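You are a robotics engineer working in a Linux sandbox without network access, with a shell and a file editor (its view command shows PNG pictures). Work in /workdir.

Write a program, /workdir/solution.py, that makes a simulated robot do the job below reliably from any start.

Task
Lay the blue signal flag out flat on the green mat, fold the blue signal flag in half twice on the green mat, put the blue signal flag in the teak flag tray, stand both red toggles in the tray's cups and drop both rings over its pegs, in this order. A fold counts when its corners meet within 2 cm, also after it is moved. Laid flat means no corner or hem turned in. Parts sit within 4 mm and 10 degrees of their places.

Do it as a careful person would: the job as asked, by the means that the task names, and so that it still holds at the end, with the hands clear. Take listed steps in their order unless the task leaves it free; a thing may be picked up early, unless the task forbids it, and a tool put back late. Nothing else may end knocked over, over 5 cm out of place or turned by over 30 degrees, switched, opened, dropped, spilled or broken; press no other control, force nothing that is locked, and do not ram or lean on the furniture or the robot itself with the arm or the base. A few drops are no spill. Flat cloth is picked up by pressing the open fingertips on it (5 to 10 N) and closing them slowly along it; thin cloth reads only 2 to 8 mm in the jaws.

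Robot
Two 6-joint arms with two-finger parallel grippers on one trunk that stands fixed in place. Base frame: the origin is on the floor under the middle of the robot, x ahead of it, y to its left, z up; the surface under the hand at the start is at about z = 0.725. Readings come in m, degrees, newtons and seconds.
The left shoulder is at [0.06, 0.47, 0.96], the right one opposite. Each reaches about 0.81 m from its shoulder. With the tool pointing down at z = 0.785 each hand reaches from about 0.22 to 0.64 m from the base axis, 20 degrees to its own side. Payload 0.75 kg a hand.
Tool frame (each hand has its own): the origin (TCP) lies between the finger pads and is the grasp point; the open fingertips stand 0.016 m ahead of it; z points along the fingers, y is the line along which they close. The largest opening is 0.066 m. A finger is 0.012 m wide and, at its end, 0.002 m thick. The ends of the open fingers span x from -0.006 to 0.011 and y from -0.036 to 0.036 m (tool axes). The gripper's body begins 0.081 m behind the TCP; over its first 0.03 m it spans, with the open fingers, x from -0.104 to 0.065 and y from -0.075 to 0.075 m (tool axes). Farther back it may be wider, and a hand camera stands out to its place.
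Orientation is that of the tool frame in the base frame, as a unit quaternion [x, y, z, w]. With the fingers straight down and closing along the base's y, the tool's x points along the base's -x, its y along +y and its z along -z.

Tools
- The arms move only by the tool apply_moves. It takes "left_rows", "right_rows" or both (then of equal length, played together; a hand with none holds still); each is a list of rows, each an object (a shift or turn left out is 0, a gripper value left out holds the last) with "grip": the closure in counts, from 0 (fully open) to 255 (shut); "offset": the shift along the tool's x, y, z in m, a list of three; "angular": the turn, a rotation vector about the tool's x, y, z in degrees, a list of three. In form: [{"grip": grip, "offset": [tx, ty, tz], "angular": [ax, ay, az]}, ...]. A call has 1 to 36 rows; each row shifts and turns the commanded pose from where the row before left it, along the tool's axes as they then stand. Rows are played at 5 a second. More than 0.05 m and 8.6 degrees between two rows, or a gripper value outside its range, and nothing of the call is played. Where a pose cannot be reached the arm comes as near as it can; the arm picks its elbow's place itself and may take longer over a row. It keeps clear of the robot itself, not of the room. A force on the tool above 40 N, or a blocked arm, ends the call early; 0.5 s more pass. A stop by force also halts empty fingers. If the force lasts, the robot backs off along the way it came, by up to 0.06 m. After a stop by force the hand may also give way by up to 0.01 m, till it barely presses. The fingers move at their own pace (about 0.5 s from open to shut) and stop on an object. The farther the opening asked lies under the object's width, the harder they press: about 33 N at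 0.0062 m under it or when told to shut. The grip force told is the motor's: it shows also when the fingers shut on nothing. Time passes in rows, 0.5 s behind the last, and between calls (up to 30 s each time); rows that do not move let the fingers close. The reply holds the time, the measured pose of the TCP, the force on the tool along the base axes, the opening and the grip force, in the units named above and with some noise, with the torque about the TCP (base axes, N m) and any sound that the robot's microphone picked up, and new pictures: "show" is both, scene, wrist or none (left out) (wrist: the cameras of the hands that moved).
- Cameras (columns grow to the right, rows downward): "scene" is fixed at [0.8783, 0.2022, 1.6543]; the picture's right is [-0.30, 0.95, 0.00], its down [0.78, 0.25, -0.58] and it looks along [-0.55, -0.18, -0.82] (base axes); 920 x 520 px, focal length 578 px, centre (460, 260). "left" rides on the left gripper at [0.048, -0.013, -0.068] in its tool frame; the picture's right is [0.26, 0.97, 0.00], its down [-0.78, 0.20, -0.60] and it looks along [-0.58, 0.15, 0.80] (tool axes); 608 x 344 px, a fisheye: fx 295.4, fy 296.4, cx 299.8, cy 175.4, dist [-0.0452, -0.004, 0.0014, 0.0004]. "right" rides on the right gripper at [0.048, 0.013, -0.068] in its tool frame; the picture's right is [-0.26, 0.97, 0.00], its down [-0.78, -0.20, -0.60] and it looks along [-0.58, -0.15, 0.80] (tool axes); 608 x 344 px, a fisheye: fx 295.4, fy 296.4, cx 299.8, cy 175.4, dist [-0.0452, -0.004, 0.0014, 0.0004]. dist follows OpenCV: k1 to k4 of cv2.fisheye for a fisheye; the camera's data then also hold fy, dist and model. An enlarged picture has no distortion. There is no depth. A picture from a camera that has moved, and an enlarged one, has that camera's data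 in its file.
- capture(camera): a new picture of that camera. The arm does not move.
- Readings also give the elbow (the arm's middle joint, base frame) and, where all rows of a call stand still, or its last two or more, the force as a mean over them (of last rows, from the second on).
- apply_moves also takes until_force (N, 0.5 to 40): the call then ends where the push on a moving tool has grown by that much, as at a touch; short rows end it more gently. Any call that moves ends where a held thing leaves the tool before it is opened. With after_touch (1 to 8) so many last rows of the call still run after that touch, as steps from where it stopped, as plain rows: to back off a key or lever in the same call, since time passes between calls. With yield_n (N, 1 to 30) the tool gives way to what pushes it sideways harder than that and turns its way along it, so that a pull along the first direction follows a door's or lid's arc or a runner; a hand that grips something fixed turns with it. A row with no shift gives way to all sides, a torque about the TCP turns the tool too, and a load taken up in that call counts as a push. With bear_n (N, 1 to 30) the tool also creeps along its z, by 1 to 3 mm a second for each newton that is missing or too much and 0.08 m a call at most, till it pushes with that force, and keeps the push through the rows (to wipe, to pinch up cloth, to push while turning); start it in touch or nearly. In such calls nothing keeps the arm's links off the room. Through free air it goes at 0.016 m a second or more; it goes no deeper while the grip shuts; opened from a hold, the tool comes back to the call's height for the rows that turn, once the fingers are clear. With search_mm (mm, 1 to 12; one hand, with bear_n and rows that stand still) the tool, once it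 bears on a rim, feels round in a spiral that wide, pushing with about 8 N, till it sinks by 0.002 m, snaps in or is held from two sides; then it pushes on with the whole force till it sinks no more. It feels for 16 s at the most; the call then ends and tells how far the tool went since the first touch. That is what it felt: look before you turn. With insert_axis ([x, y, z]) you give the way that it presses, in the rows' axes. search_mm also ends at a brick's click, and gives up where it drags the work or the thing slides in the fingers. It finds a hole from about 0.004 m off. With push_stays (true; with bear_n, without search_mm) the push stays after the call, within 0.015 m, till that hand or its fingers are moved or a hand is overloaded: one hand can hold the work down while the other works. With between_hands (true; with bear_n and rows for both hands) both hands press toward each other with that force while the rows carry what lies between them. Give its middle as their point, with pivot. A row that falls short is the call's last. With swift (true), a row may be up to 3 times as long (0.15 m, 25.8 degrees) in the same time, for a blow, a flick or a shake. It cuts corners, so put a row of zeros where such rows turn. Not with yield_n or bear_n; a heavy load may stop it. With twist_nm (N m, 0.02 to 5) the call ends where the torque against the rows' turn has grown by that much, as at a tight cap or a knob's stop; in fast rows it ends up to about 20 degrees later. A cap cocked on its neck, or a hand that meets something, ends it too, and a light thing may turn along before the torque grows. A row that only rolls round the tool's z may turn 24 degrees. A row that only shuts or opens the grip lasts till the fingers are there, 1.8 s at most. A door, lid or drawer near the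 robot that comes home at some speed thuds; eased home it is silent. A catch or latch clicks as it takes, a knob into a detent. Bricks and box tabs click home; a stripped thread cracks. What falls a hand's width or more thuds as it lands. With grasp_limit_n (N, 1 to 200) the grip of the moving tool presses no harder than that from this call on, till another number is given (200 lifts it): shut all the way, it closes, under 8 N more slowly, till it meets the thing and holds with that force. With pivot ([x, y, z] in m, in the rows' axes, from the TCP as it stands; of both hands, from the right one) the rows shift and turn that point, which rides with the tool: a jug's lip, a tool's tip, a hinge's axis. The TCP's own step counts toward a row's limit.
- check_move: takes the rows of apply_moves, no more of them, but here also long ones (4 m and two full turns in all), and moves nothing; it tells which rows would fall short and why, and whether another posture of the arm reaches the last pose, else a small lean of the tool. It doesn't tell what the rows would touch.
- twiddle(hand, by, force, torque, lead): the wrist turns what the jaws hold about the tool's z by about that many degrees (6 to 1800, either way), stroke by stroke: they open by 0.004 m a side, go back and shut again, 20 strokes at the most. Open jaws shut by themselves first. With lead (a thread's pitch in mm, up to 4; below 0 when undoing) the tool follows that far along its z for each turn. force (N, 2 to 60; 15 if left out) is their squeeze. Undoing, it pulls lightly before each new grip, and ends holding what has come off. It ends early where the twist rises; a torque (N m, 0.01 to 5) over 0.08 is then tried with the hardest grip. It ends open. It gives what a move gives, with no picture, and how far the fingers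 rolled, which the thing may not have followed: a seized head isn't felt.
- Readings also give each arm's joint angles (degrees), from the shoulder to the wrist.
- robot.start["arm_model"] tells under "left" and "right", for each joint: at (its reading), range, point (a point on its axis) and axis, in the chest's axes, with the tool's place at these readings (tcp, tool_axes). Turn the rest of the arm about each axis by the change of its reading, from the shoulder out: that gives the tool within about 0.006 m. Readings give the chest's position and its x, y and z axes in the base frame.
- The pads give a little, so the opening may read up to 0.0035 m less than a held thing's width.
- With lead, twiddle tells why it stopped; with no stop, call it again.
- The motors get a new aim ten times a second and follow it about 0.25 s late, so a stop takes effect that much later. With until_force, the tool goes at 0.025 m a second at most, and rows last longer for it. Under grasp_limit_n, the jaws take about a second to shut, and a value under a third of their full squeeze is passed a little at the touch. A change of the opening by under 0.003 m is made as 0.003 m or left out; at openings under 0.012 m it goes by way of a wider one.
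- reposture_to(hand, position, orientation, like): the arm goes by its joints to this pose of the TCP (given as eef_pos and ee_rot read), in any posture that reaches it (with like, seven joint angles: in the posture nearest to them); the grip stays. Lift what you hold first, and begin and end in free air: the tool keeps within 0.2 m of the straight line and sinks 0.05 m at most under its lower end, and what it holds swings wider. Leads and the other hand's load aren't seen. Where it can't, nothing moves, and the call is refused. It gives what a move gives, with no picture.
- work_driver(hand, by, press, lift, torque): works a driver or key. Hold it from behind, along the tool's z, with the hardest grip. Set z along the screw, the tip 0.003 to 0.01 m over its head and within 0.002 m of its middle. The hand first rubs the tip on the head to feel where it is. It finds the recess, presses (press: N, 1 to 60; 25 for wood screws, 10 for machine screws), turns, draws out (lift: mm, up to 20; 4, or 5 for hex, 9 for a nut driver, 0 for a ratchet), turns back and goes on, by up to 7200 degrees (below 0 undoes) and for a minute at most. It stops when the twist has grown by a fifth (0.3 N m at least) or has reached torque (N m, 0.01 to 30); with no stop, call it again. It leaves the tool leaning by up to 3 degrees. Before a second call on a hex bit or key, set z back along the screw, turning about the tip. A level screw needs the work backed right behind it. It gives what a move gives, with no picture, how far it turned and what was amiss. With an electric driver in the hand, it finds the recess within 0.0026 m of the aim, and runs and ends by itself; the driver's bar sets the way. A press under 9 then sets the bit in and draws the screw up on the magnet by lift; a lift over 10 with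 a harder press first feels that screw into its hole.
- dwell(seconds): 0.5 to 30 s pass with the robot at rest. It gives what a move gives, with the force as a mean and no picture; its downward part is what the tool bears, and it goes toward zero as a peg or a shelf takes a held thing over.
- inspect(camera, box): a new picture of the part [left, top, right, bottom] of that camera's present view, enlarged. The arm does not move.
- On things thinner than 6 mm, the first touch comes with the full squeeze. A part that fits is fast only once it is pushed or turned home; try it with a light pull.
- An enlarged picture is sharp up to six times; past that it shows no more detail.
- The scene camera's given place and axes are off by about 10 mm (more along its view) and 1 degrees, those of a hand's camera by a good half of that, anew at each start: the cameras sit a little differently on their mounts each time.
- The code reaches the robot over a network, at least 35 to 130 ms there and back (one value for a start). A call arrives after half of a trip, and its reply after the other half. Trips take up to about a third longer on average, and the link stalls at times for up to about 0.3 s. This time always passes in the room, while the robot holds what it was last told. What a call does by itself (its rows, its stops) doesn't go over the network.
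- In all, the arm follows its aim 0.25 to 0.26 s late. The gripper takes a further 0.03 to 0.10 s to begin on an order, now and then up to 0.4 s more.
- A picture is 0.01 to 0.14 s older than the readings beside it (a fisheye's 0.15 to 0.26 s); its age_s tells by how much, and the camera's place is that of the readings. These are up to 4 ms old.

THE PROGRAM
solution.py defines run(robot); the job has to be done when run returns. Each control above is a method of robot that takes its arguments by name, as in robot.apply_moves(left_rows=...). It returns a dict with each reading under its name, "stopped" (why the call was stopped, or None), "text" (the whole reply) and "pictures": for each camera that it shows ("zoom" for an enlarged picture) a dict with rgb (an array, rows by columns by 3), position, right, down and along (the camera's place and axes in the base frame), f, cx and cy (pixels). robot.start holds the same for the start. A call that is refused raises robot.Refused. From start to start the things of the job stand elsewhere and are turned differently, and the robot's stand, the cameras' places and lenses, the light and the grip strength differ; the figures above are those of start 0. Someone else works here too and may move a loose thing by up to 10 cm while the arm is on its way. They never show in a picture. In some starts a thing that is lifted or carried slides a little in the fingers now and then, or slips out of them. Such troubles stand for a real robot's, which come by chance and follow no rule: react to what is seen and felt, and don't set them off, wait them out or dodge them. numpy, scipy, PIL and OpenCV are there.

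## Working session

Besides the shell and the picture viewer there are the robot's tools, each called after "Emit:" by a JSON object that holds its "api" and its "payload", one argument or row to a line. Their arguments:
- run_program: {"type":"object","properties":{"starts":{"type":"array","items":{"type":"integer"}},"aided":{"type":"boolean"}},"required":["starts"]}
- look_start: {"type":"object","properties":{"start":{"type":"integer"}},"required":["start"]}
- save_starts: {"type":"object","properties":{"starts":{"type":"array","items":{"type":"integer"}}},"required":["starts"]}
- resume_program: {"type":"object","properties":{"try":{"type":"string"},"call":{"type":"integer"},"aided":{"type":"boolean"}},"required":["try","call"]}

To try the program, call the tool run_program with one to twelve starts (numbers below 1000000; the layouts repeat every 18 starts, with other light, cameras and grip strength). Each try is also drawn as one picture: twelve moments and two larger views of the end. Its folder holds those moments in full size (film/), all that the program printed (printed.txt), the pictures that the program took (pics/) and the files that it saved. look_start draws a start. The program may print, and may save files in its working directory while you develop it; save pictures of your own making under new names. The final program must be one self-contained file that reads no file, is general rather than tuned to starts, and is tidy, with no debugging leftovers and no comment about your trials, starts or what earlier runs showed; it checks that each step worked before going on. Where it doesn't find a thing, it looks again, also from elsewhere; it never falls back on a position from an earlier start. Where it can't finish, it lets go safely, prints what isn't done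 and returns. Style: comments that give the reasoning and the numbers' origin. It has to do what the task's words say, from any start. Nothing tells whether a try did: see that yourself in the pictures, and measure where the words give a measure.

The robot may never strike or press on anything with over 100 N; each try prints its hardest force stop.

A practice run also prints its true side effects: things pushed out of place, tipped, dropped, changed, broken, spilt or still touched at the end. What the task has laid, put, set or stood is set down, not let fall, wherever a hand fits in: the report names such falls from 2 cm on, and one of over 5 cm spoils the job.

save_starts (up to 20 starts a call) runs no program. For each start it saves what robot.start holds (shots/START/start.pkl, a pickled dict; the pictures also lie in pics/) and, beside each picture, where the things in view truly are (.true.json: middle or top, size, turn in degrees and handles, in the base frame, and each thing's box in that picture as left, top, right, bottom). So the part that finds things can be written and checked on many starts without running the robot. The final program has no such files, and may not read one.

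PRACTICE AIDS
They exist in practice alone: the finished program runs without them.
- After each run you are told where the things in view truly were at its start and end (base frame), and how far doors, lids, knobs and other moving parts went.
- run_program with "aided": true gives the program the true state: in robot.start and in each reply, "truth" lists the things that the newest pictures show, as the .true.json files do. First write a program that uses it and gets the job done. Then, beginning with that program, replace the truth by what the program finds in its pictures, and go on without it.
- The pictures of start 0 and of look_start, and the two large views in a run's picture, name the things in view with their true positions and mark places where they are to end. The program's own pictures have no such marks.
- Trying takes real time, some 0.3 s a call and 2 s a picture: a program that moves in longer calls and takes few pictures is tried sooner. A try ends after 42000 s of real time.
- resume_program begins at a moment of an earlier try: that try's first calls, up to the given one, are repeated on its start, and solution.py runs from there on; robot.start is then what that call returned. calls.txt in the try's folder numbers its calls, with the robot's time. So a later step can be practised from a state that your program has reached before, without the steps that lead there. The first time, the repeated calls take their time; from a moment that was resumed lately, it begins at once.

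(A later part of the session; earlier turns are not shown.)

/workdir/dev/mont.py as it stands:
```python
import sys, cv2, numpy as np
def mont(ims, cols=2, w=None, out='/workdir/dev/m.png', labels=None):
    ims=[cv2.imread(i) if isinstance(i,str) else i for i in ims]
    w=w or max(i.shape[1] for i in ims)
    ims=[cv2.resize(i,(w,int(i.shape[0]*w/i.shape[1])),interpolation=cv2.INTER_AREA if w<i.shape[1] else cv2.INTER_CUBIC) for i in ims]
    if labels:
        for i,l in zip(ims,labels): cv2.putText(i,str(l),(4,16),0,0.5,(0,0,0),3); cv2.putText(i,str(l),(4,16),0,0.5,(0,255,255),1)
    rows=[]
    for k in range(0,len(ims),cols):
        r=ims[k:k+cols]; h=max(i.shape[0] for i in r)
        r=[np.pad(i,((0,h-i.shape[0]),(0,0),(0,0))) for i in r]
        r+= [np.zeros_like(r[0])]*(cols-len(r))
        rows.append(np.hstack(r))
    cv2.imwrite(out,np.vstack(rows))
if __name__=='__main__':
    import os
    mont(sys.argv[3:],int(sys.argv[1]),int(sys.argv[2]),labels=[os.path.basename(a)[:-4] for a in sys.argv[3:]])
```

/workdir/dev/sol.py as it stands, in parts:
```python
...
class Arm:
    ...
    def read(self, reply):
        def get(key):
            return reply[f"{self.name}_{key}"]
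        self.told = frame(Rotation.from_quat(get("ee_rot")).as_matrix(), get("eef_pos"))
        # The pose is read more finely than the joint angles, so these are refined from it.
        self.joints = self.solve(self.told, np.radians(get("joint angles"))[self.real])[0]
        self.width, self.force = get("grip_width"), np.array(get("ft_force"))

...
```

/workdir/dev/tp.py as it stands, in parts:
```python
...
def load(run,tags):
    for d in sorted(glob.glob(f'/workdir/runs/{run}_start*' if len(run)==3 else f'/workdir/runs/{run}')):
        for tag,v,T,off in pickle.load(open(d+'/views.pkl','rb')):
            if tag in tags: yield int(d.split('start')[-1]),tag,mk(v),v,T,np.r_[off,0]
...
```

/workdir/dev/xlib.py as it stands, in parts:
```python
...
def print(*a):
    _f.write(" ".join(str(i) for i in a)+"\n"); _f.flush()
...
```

View /workdir/dev/m.png

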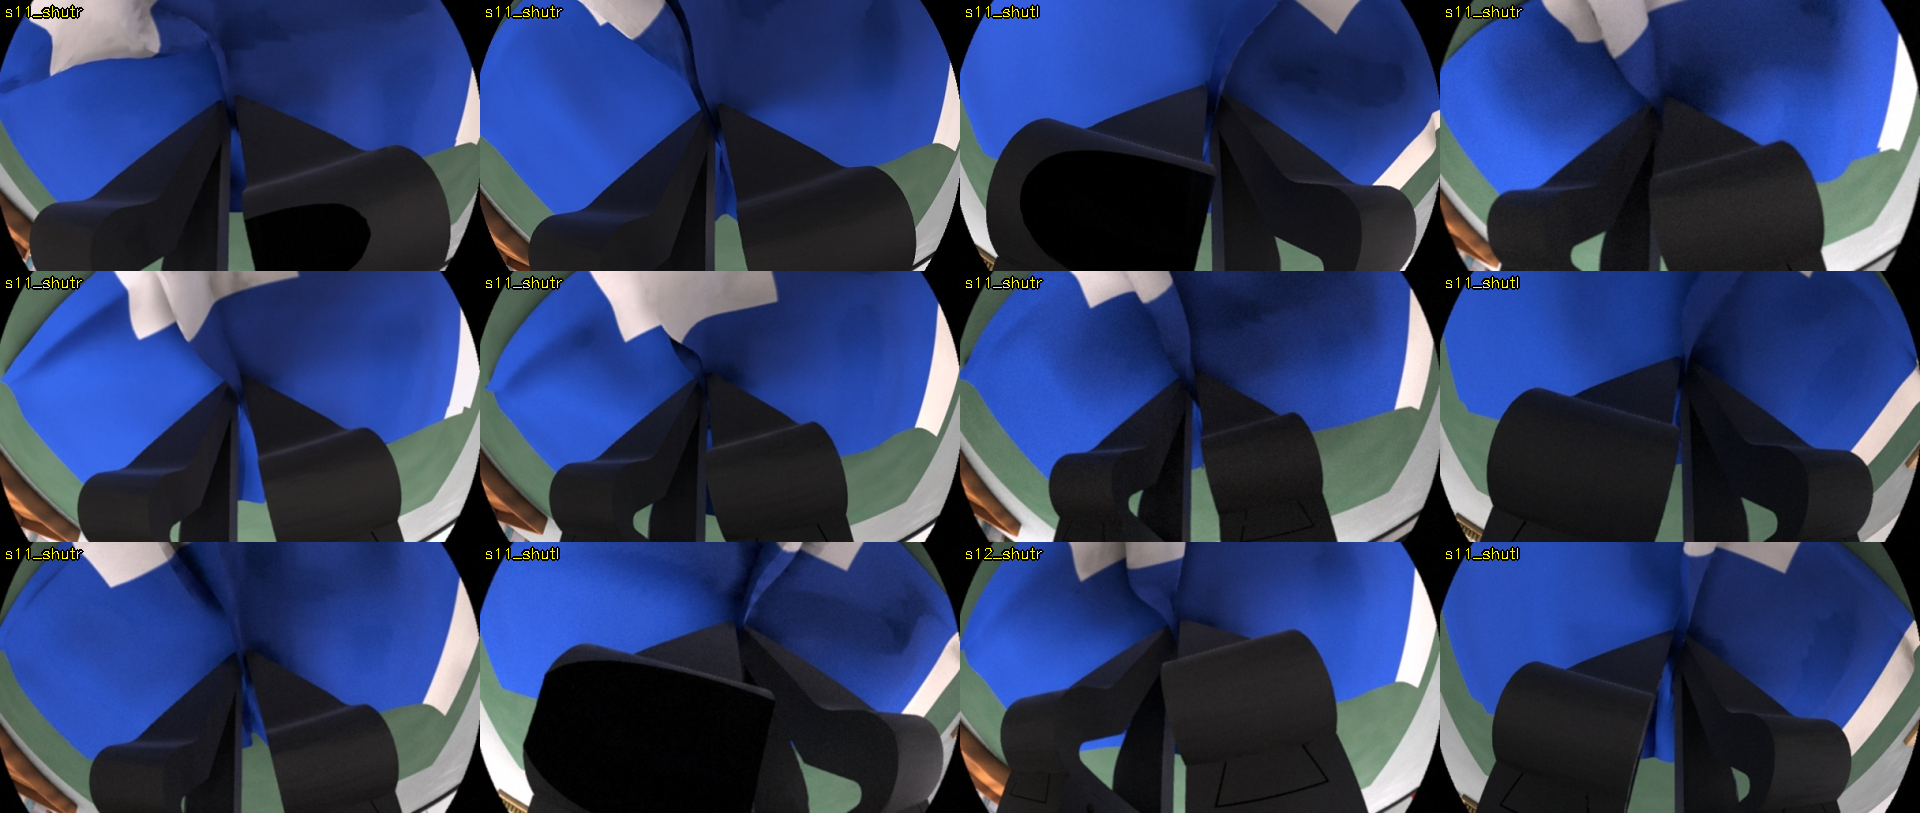

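```bash
cd /workdir; ls runs/045_start228/*.jpg | xargs -n1 basename | tr '\n' ' '; python3 dev/mont.py 4 480 runs/045_start228/s1[3-9]*.jpg runs/045_start228/s2[0-2]*.jpg runs/045_start218/s14*.jpg runs/045_start218/s18*.jpg
```

```text
s01_trayr.jpg s02_trayr.jpg s03_sidesl.jpg s04_sidesr.jpg s05_sidesl.jpg s06_sidesr.jpg s07_layersl.jpg s08_layerszl.jpg s09_layersr.jpg s10_layerszr.jpg s11_shutl.jpg s12_hangs.jpg s13_tipsl.jpg s14_tipsl.jpg s15_downl.jpg s16_sqshutl.jpg s17_tipsl.jpg s18_tipsl.jpg s19_downl.jpg s20_sqshutl.jpg s21_tipsl.jpg s22_tipsl.jpg s23_trayr.jpg s24_bundler.jpg s25_trayr.jpg s26_bundler.jpg 
```

View /workdir/dev/m.png

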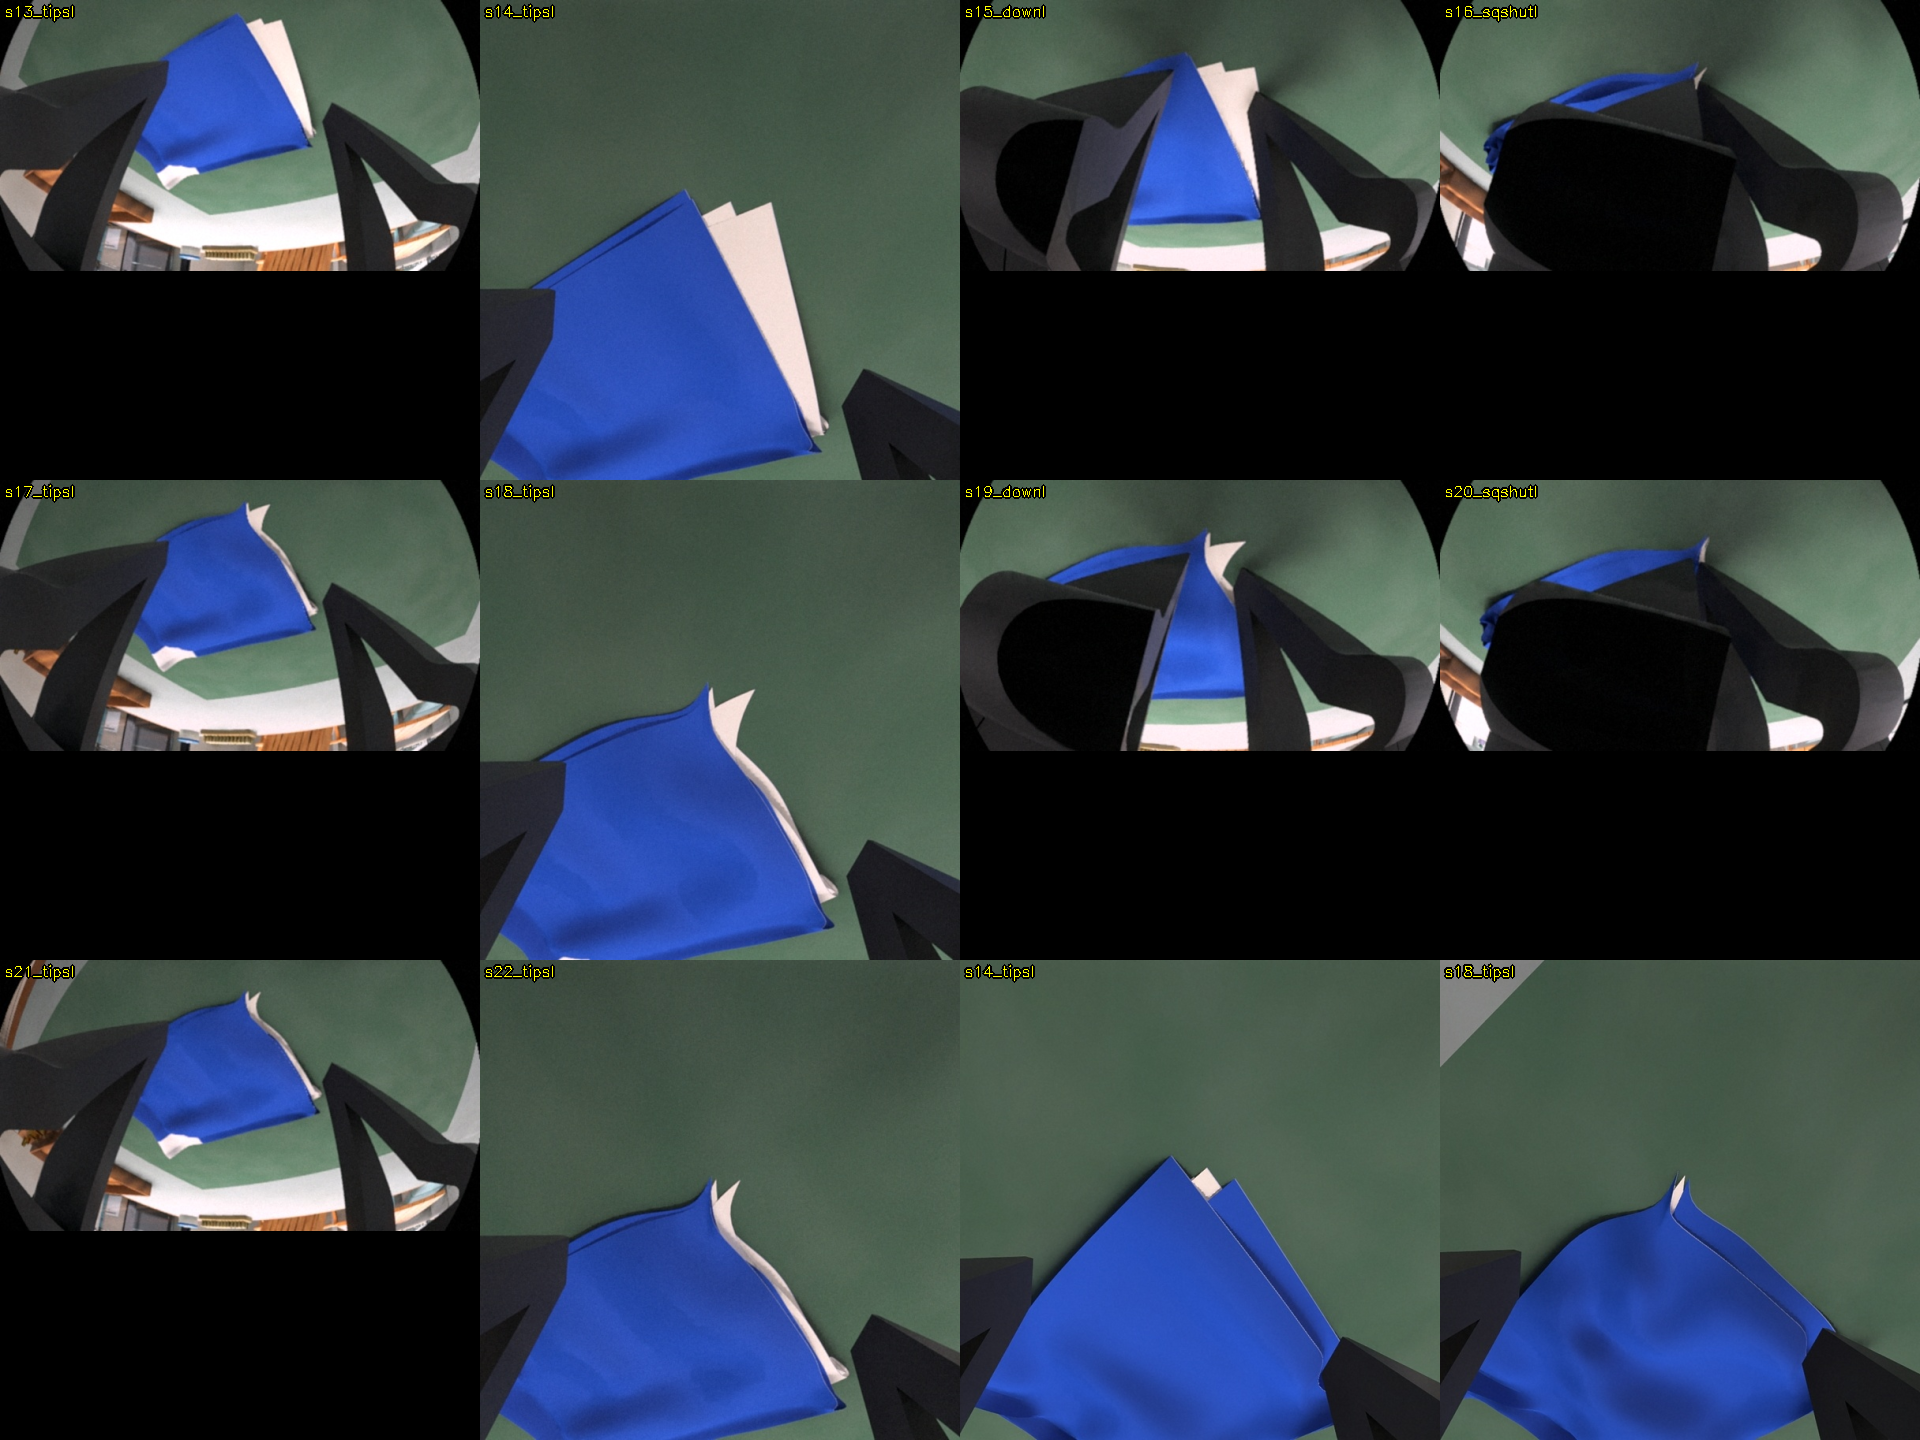

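```bash
cd /workdir; python3 dev/mont.py 3 600 runs/045_start216/s14*.jpg runs/045_start220/s14*.jpg runs/045_start224/s14*.jpg runs/045_start216/s12*.jpg runs/045_start220/s12*.jpg runs/045_start224/s12*.jpg
```

```text
(no output)
```

View /workdir/dev/m.png

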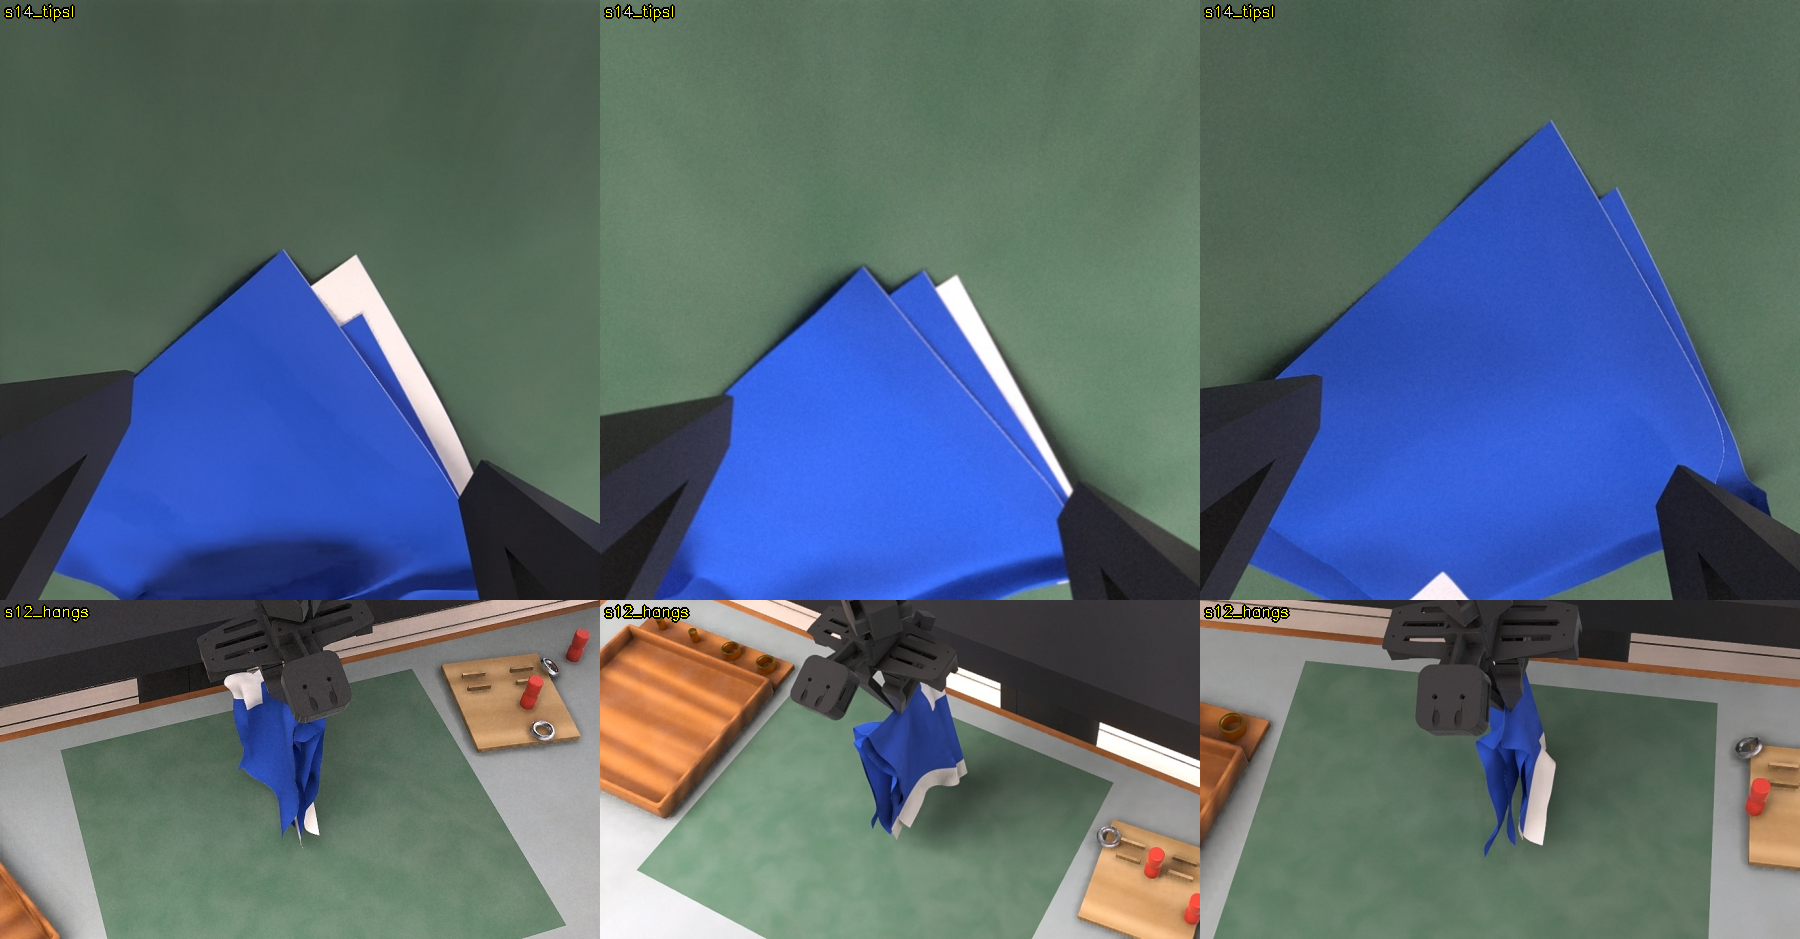

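```bash
cd /workdir; cat dev/tp.py; cat > /tmp/a.py <<'EOF'
exec(open('/workdir/dev/tp.py').read())
import pickle
V=pickle.load(open('/workdir/runs/045_start228/views.pkl','rb'))
print([v[0] for v in V])
EOF
python3 /tmp/a.py; python3 dev/mont.py 3 600 runs/045_start228/s08*.jpg runs/045_start232/s08*.jpg runs/045_start230/s10*.jpg runs/045_start228/s05*.jpg runs/045_start228/s07*.jpg runs/045_start228/s09*.jpg
```

```text
import sys,glob,pickle,time,re,json; sys.path.insert(0,'/workdir/dev')
from mont import mont
exec('\n\n'.join(open(f).read() for f in sorted(glob.glob('/workdir/src/*.py'))))
NOTE=[]
def dbg(kind,*a):
    if kind=='log': NOTE.append(' '.join(map(str,a)).replace('np.float64',''))
def note():
    s='; '.join(NOTE); NOTE.clear(); return s
def mk(d):
    v=View.__new__(View); v.rgb=d['rgb'].astype(np.float32); v.focal=d['focal']; v.centre=d['centre']; v.dist=d['dist']; v.pose=d['pose']; v.eye=v.pose[:3,3]; return v
np.set_printoptions(suppress=True,linewidth=200,precision=3)
def mm(x): return (np.asarray(x)*1000).round().astype(int).tolist()
def load(run,tags):
    for d in sorted(glob.glob(f'/workdir/runs/{run}_start*' if len(run)==3 else f'/workdir/runs/{run}')):
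        for tag,v,T,off in pickle.load(open(d+'/views.pkl','rb')):
            if tag in tags: yield int(d.split('start')[-1]),tag,mk(v),v,T,np.r_[off,0]
def things(T,name,off): return [(np.array(t['centre'])+off,t) for t in T if t['name']==name]
['tray', 'tray', 'sides', 'sides', 'sides', 'sides', 'layers', 'layersz', 'layers', 'layersz', 'shut', 'hang', 'tips', 'tips', 'down', 'sqshut', 'tips', 'tips', 'down', 'sqshut', 'tips', 'tips', 'tray', 'bundle', 'tray', 'bundle']
```

View /workdir/dev/m.png

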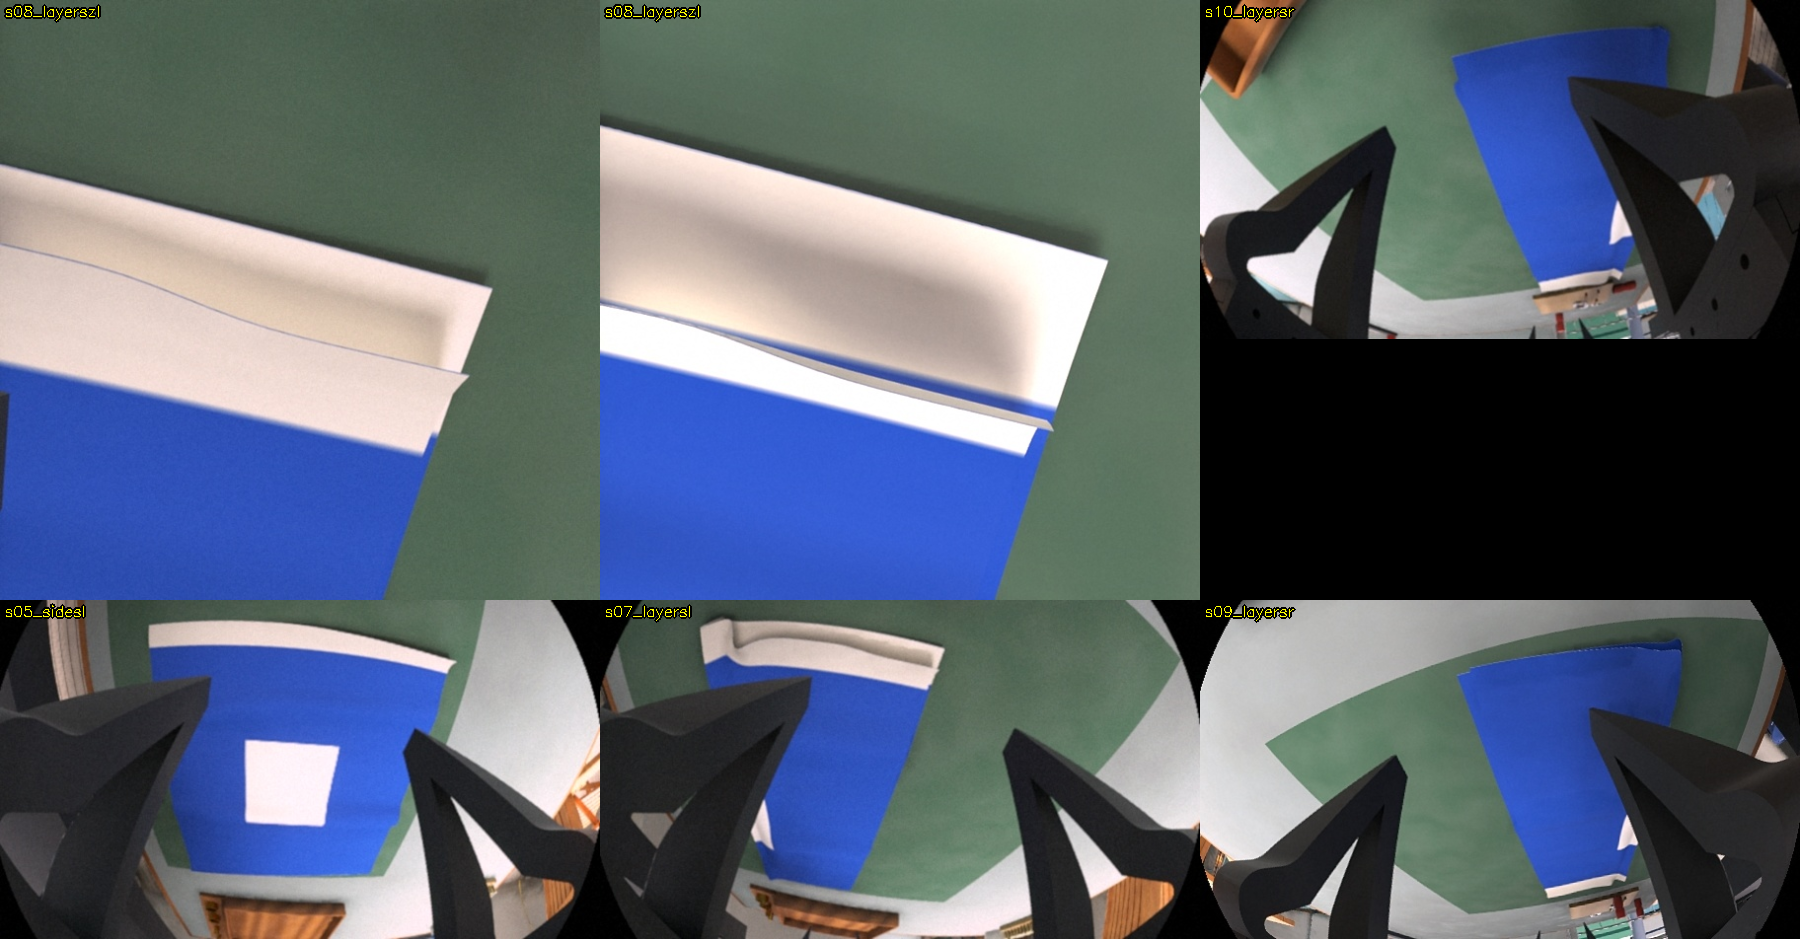

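```bash
cd /workdir; for d in runs/045_*/ ; do echo "${d:14:3}"; grep -hE "^S flat|station" $d/log.txt | cut -c1-110;  grep -hE "^P FOLD1" $d/log.txt | cut -c1-70; done 2>/dev/null | head -70; python3 dev/mont.py 2 900 runs/045_start232/s03*.jpg runs/045_start232/s04*.jpg runs/045_start232/s05*.jpg runs/045_start232/s06*.jpg
```

```text
216
S flat=False t19 C [[282,142,0],[273,-112,11],[573,-104,0],[577,91,2]] d03 299 d12 300 MAX 381 open 0.63 top 0
   station 0.135 [2, 127, -1, 182]
S flat=True t33 C [[272,186,0],[274,-183,11],[574,-177,0],[571,179,12]] d03 299 d12 300 MAX 472 open 0.99 top 
P FOLD1   t64 L short/in/z [6, 8] [3, 11] R [-2, 0] [0, 1] at [455, 18
217
S flat=False t20 C [[323,92,0],[314,-162,11],[614,-154,0],[618,41,2]] d03 299 d12 300 MAX 381 open 0.63 top 0.
   station 0.135 [1, 128, -2, 183]
S flat=True t35 C [[280,179,0],[280,-194,10],[580,-191,0],[579,170,12]] d03 299 d12 300 MAX 476 open 1.0 top 0
P FOLD1   t58 L short/in/z [-1, 9] [3, 15] R [4, -3] [0, 0] at [446, 1
218
S flat=False t21 C [[278,193,0],[269,-61,11],[569,-53,0],[573,142,2]] d03 299 d12 300 MAX 381 open 0.63 top 0.
   station 0.135 [3, 127, -1, 181]
S flat=True t34 C [[271,209,0],[271,-164,15],[559,-173,0],[570,200,13]] d03 299 d12 289 MAX 478 open 0.99 top 
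P FOLD1   t58 L short/in/z [3, 2] [3, 12] R [-8, 4] [0, 0] at [452, 21
219
S flat=False t18 C [[268,91,0],[259,-163,11],[559,-155,0],[563,40,2]] d03 299 d12 300 MAX 381 open 0.63 top 0.
   station 0.135 [4, 128, -1, 181]
S flat=True t33 C [[274,177,0],[269,-197,10],[567,-198,0],[573,162,12]] d03 300 d12 298 MAX 476 open 1.0 top 0
P FOLD1   t54 L short/in/z [2, 11] [3, 11] R [11, -5] [0, 0] at [446, 
220
S flat=False t21 C [[286,90,0],[277,-164,11],[577,-156,0],[581,39,2]] d03 299 d12 300 MAX 381 open 0.63 top 0.
   station 0.135 [2, 128, -1, 182]
S flat=True t35 C [[271,170,0],[270,-196,10],[570,-205,0],[570,169,13]] d03 299 d12 300 MAX 480 open 1.0 top 0
P FOLD1   t63 L short/in/z [10, 5] [3, 11] R [6, -1] [0, 1] at [454, 1
221
S flat=False t22 C [[281,91,0],[272,-163,11],[572,-155,0],[576,40,2]] d03 299 d12 300 MAX 381 open 0.63 top 0.
   station 0.135 [3, 128, -1, 181]
S flat=True t36 C [[269,171,0],[274,-202,12],[572,-199,0],[568,166,13]] d03 299 d12 298 MAX 478 open 1.0 top 0
P FOLD1   t66 L short/in/z [-3, 12] [3, 18] R [1, -4] [0, 0] at [449, 
222
S flat=False t20 C [[277,89,0],[268,-165,11],[568,-157,0],[572,38,2]] d03 299 d12 300 MAX 381 open 0.63 top 0.
   station 0.135 [4, 129, 0, 180]
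S flat=True t34 C [[267,167,0],[276,-202,10],[575,-194,0],[567,167,12]] d03 300 d12 299 MAX 475 open 1.0 top 0
P FOLD1   t63 L short/in/z [6, 5] [3, 14] R [2, 1] [0, 1] at [446, 171
223
S flat=False t20 C [[278,190,0],[269,-63,11],[568,-54,0],[573,138,2]] d03 300 d12 299 MAX 379 open 0.62 top 0.
   station 0.135 [4, 127, -1, 184]
S flat=True t34 C [[267,209,0],[273,-163,11],[573,-160,0],[566,202,12]] d03 299 d12 300 MAX 479 open 1.0 top 0
P FOLD1   t57 L short/in/z [2, 12] [2, 11] R [10, -5] [0, 0] at [441, 
224
S flat=False t21 C [[282,91,0],[273,-163,11],[573,-155,0],[577,40,2]] d03 299 d12 300 MAX 381 open 0.63 top 0.
   station 0.135 [4, 128, 0, 181]
S flat=True t37 C [[269,171,0],[277,-199,18],[566,-205,0],[569,167,13]] d03 300 d12 290 MAX 479 open 0.99 top 
P FOLD1   t63 L short/in/z [-14, 4] [3, 14] R [-14, 2] [0, 0] at [438,
228
S flat=False t20 C [[275,244,0],[266,-10,11],[566,-2,0],[570,193,2]] d03 299 d12 300 MAX 381 open 0.63 top 0.7
   station 0.135 [2, 129, 0, 183]
S flat=True t37 C [[274,263,0],[271,-111,11],[571,-112,0],[573,254,14]] d03 299 d12 300 MAX 478 open 1.0 top 0
P FOLD1   t60 L short/in/z [1, 8] [3, 12] R [8, -2] [0, 0] at [448, 26
230
S flat=False t30 C [[326,43,0],[317,-211,11],[617,-203,0],[621,-8,2]] d03 299 d12 300 MAX 381 open 0.63 top 0.
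   station 0.135 [1, 126, 0, 182]
S flat=True t43 C [[280,127,0],[285,-244,10],[585,-242,0],[580,125,12]] d03 300 d12 300 MAX 479 open 1.0 top 0
P FOLD1   t70 L short/in/z [0, 7] [3, 12] R [-11, -17] [0, 0] at [449,
232
S flat=False t20 C [[281,245,0],[272,-9,11],[572,-1,0],[576,194,2]] d03 299 d12 300 MAX 381 open 0.63 top 0.75
   station 0.135 [1, 128, 0, 181]
S flat=True t34 C [[273,266,0],[271,-109,12],[570,-113,0],[572,255,14]] d03 300 d12 299 MAX 482 open 1.0 top 0
P FOLD1   t58 L short/in/z [2, 16] [3, 19] R [10, -5] [0, 0] at [449, 
```

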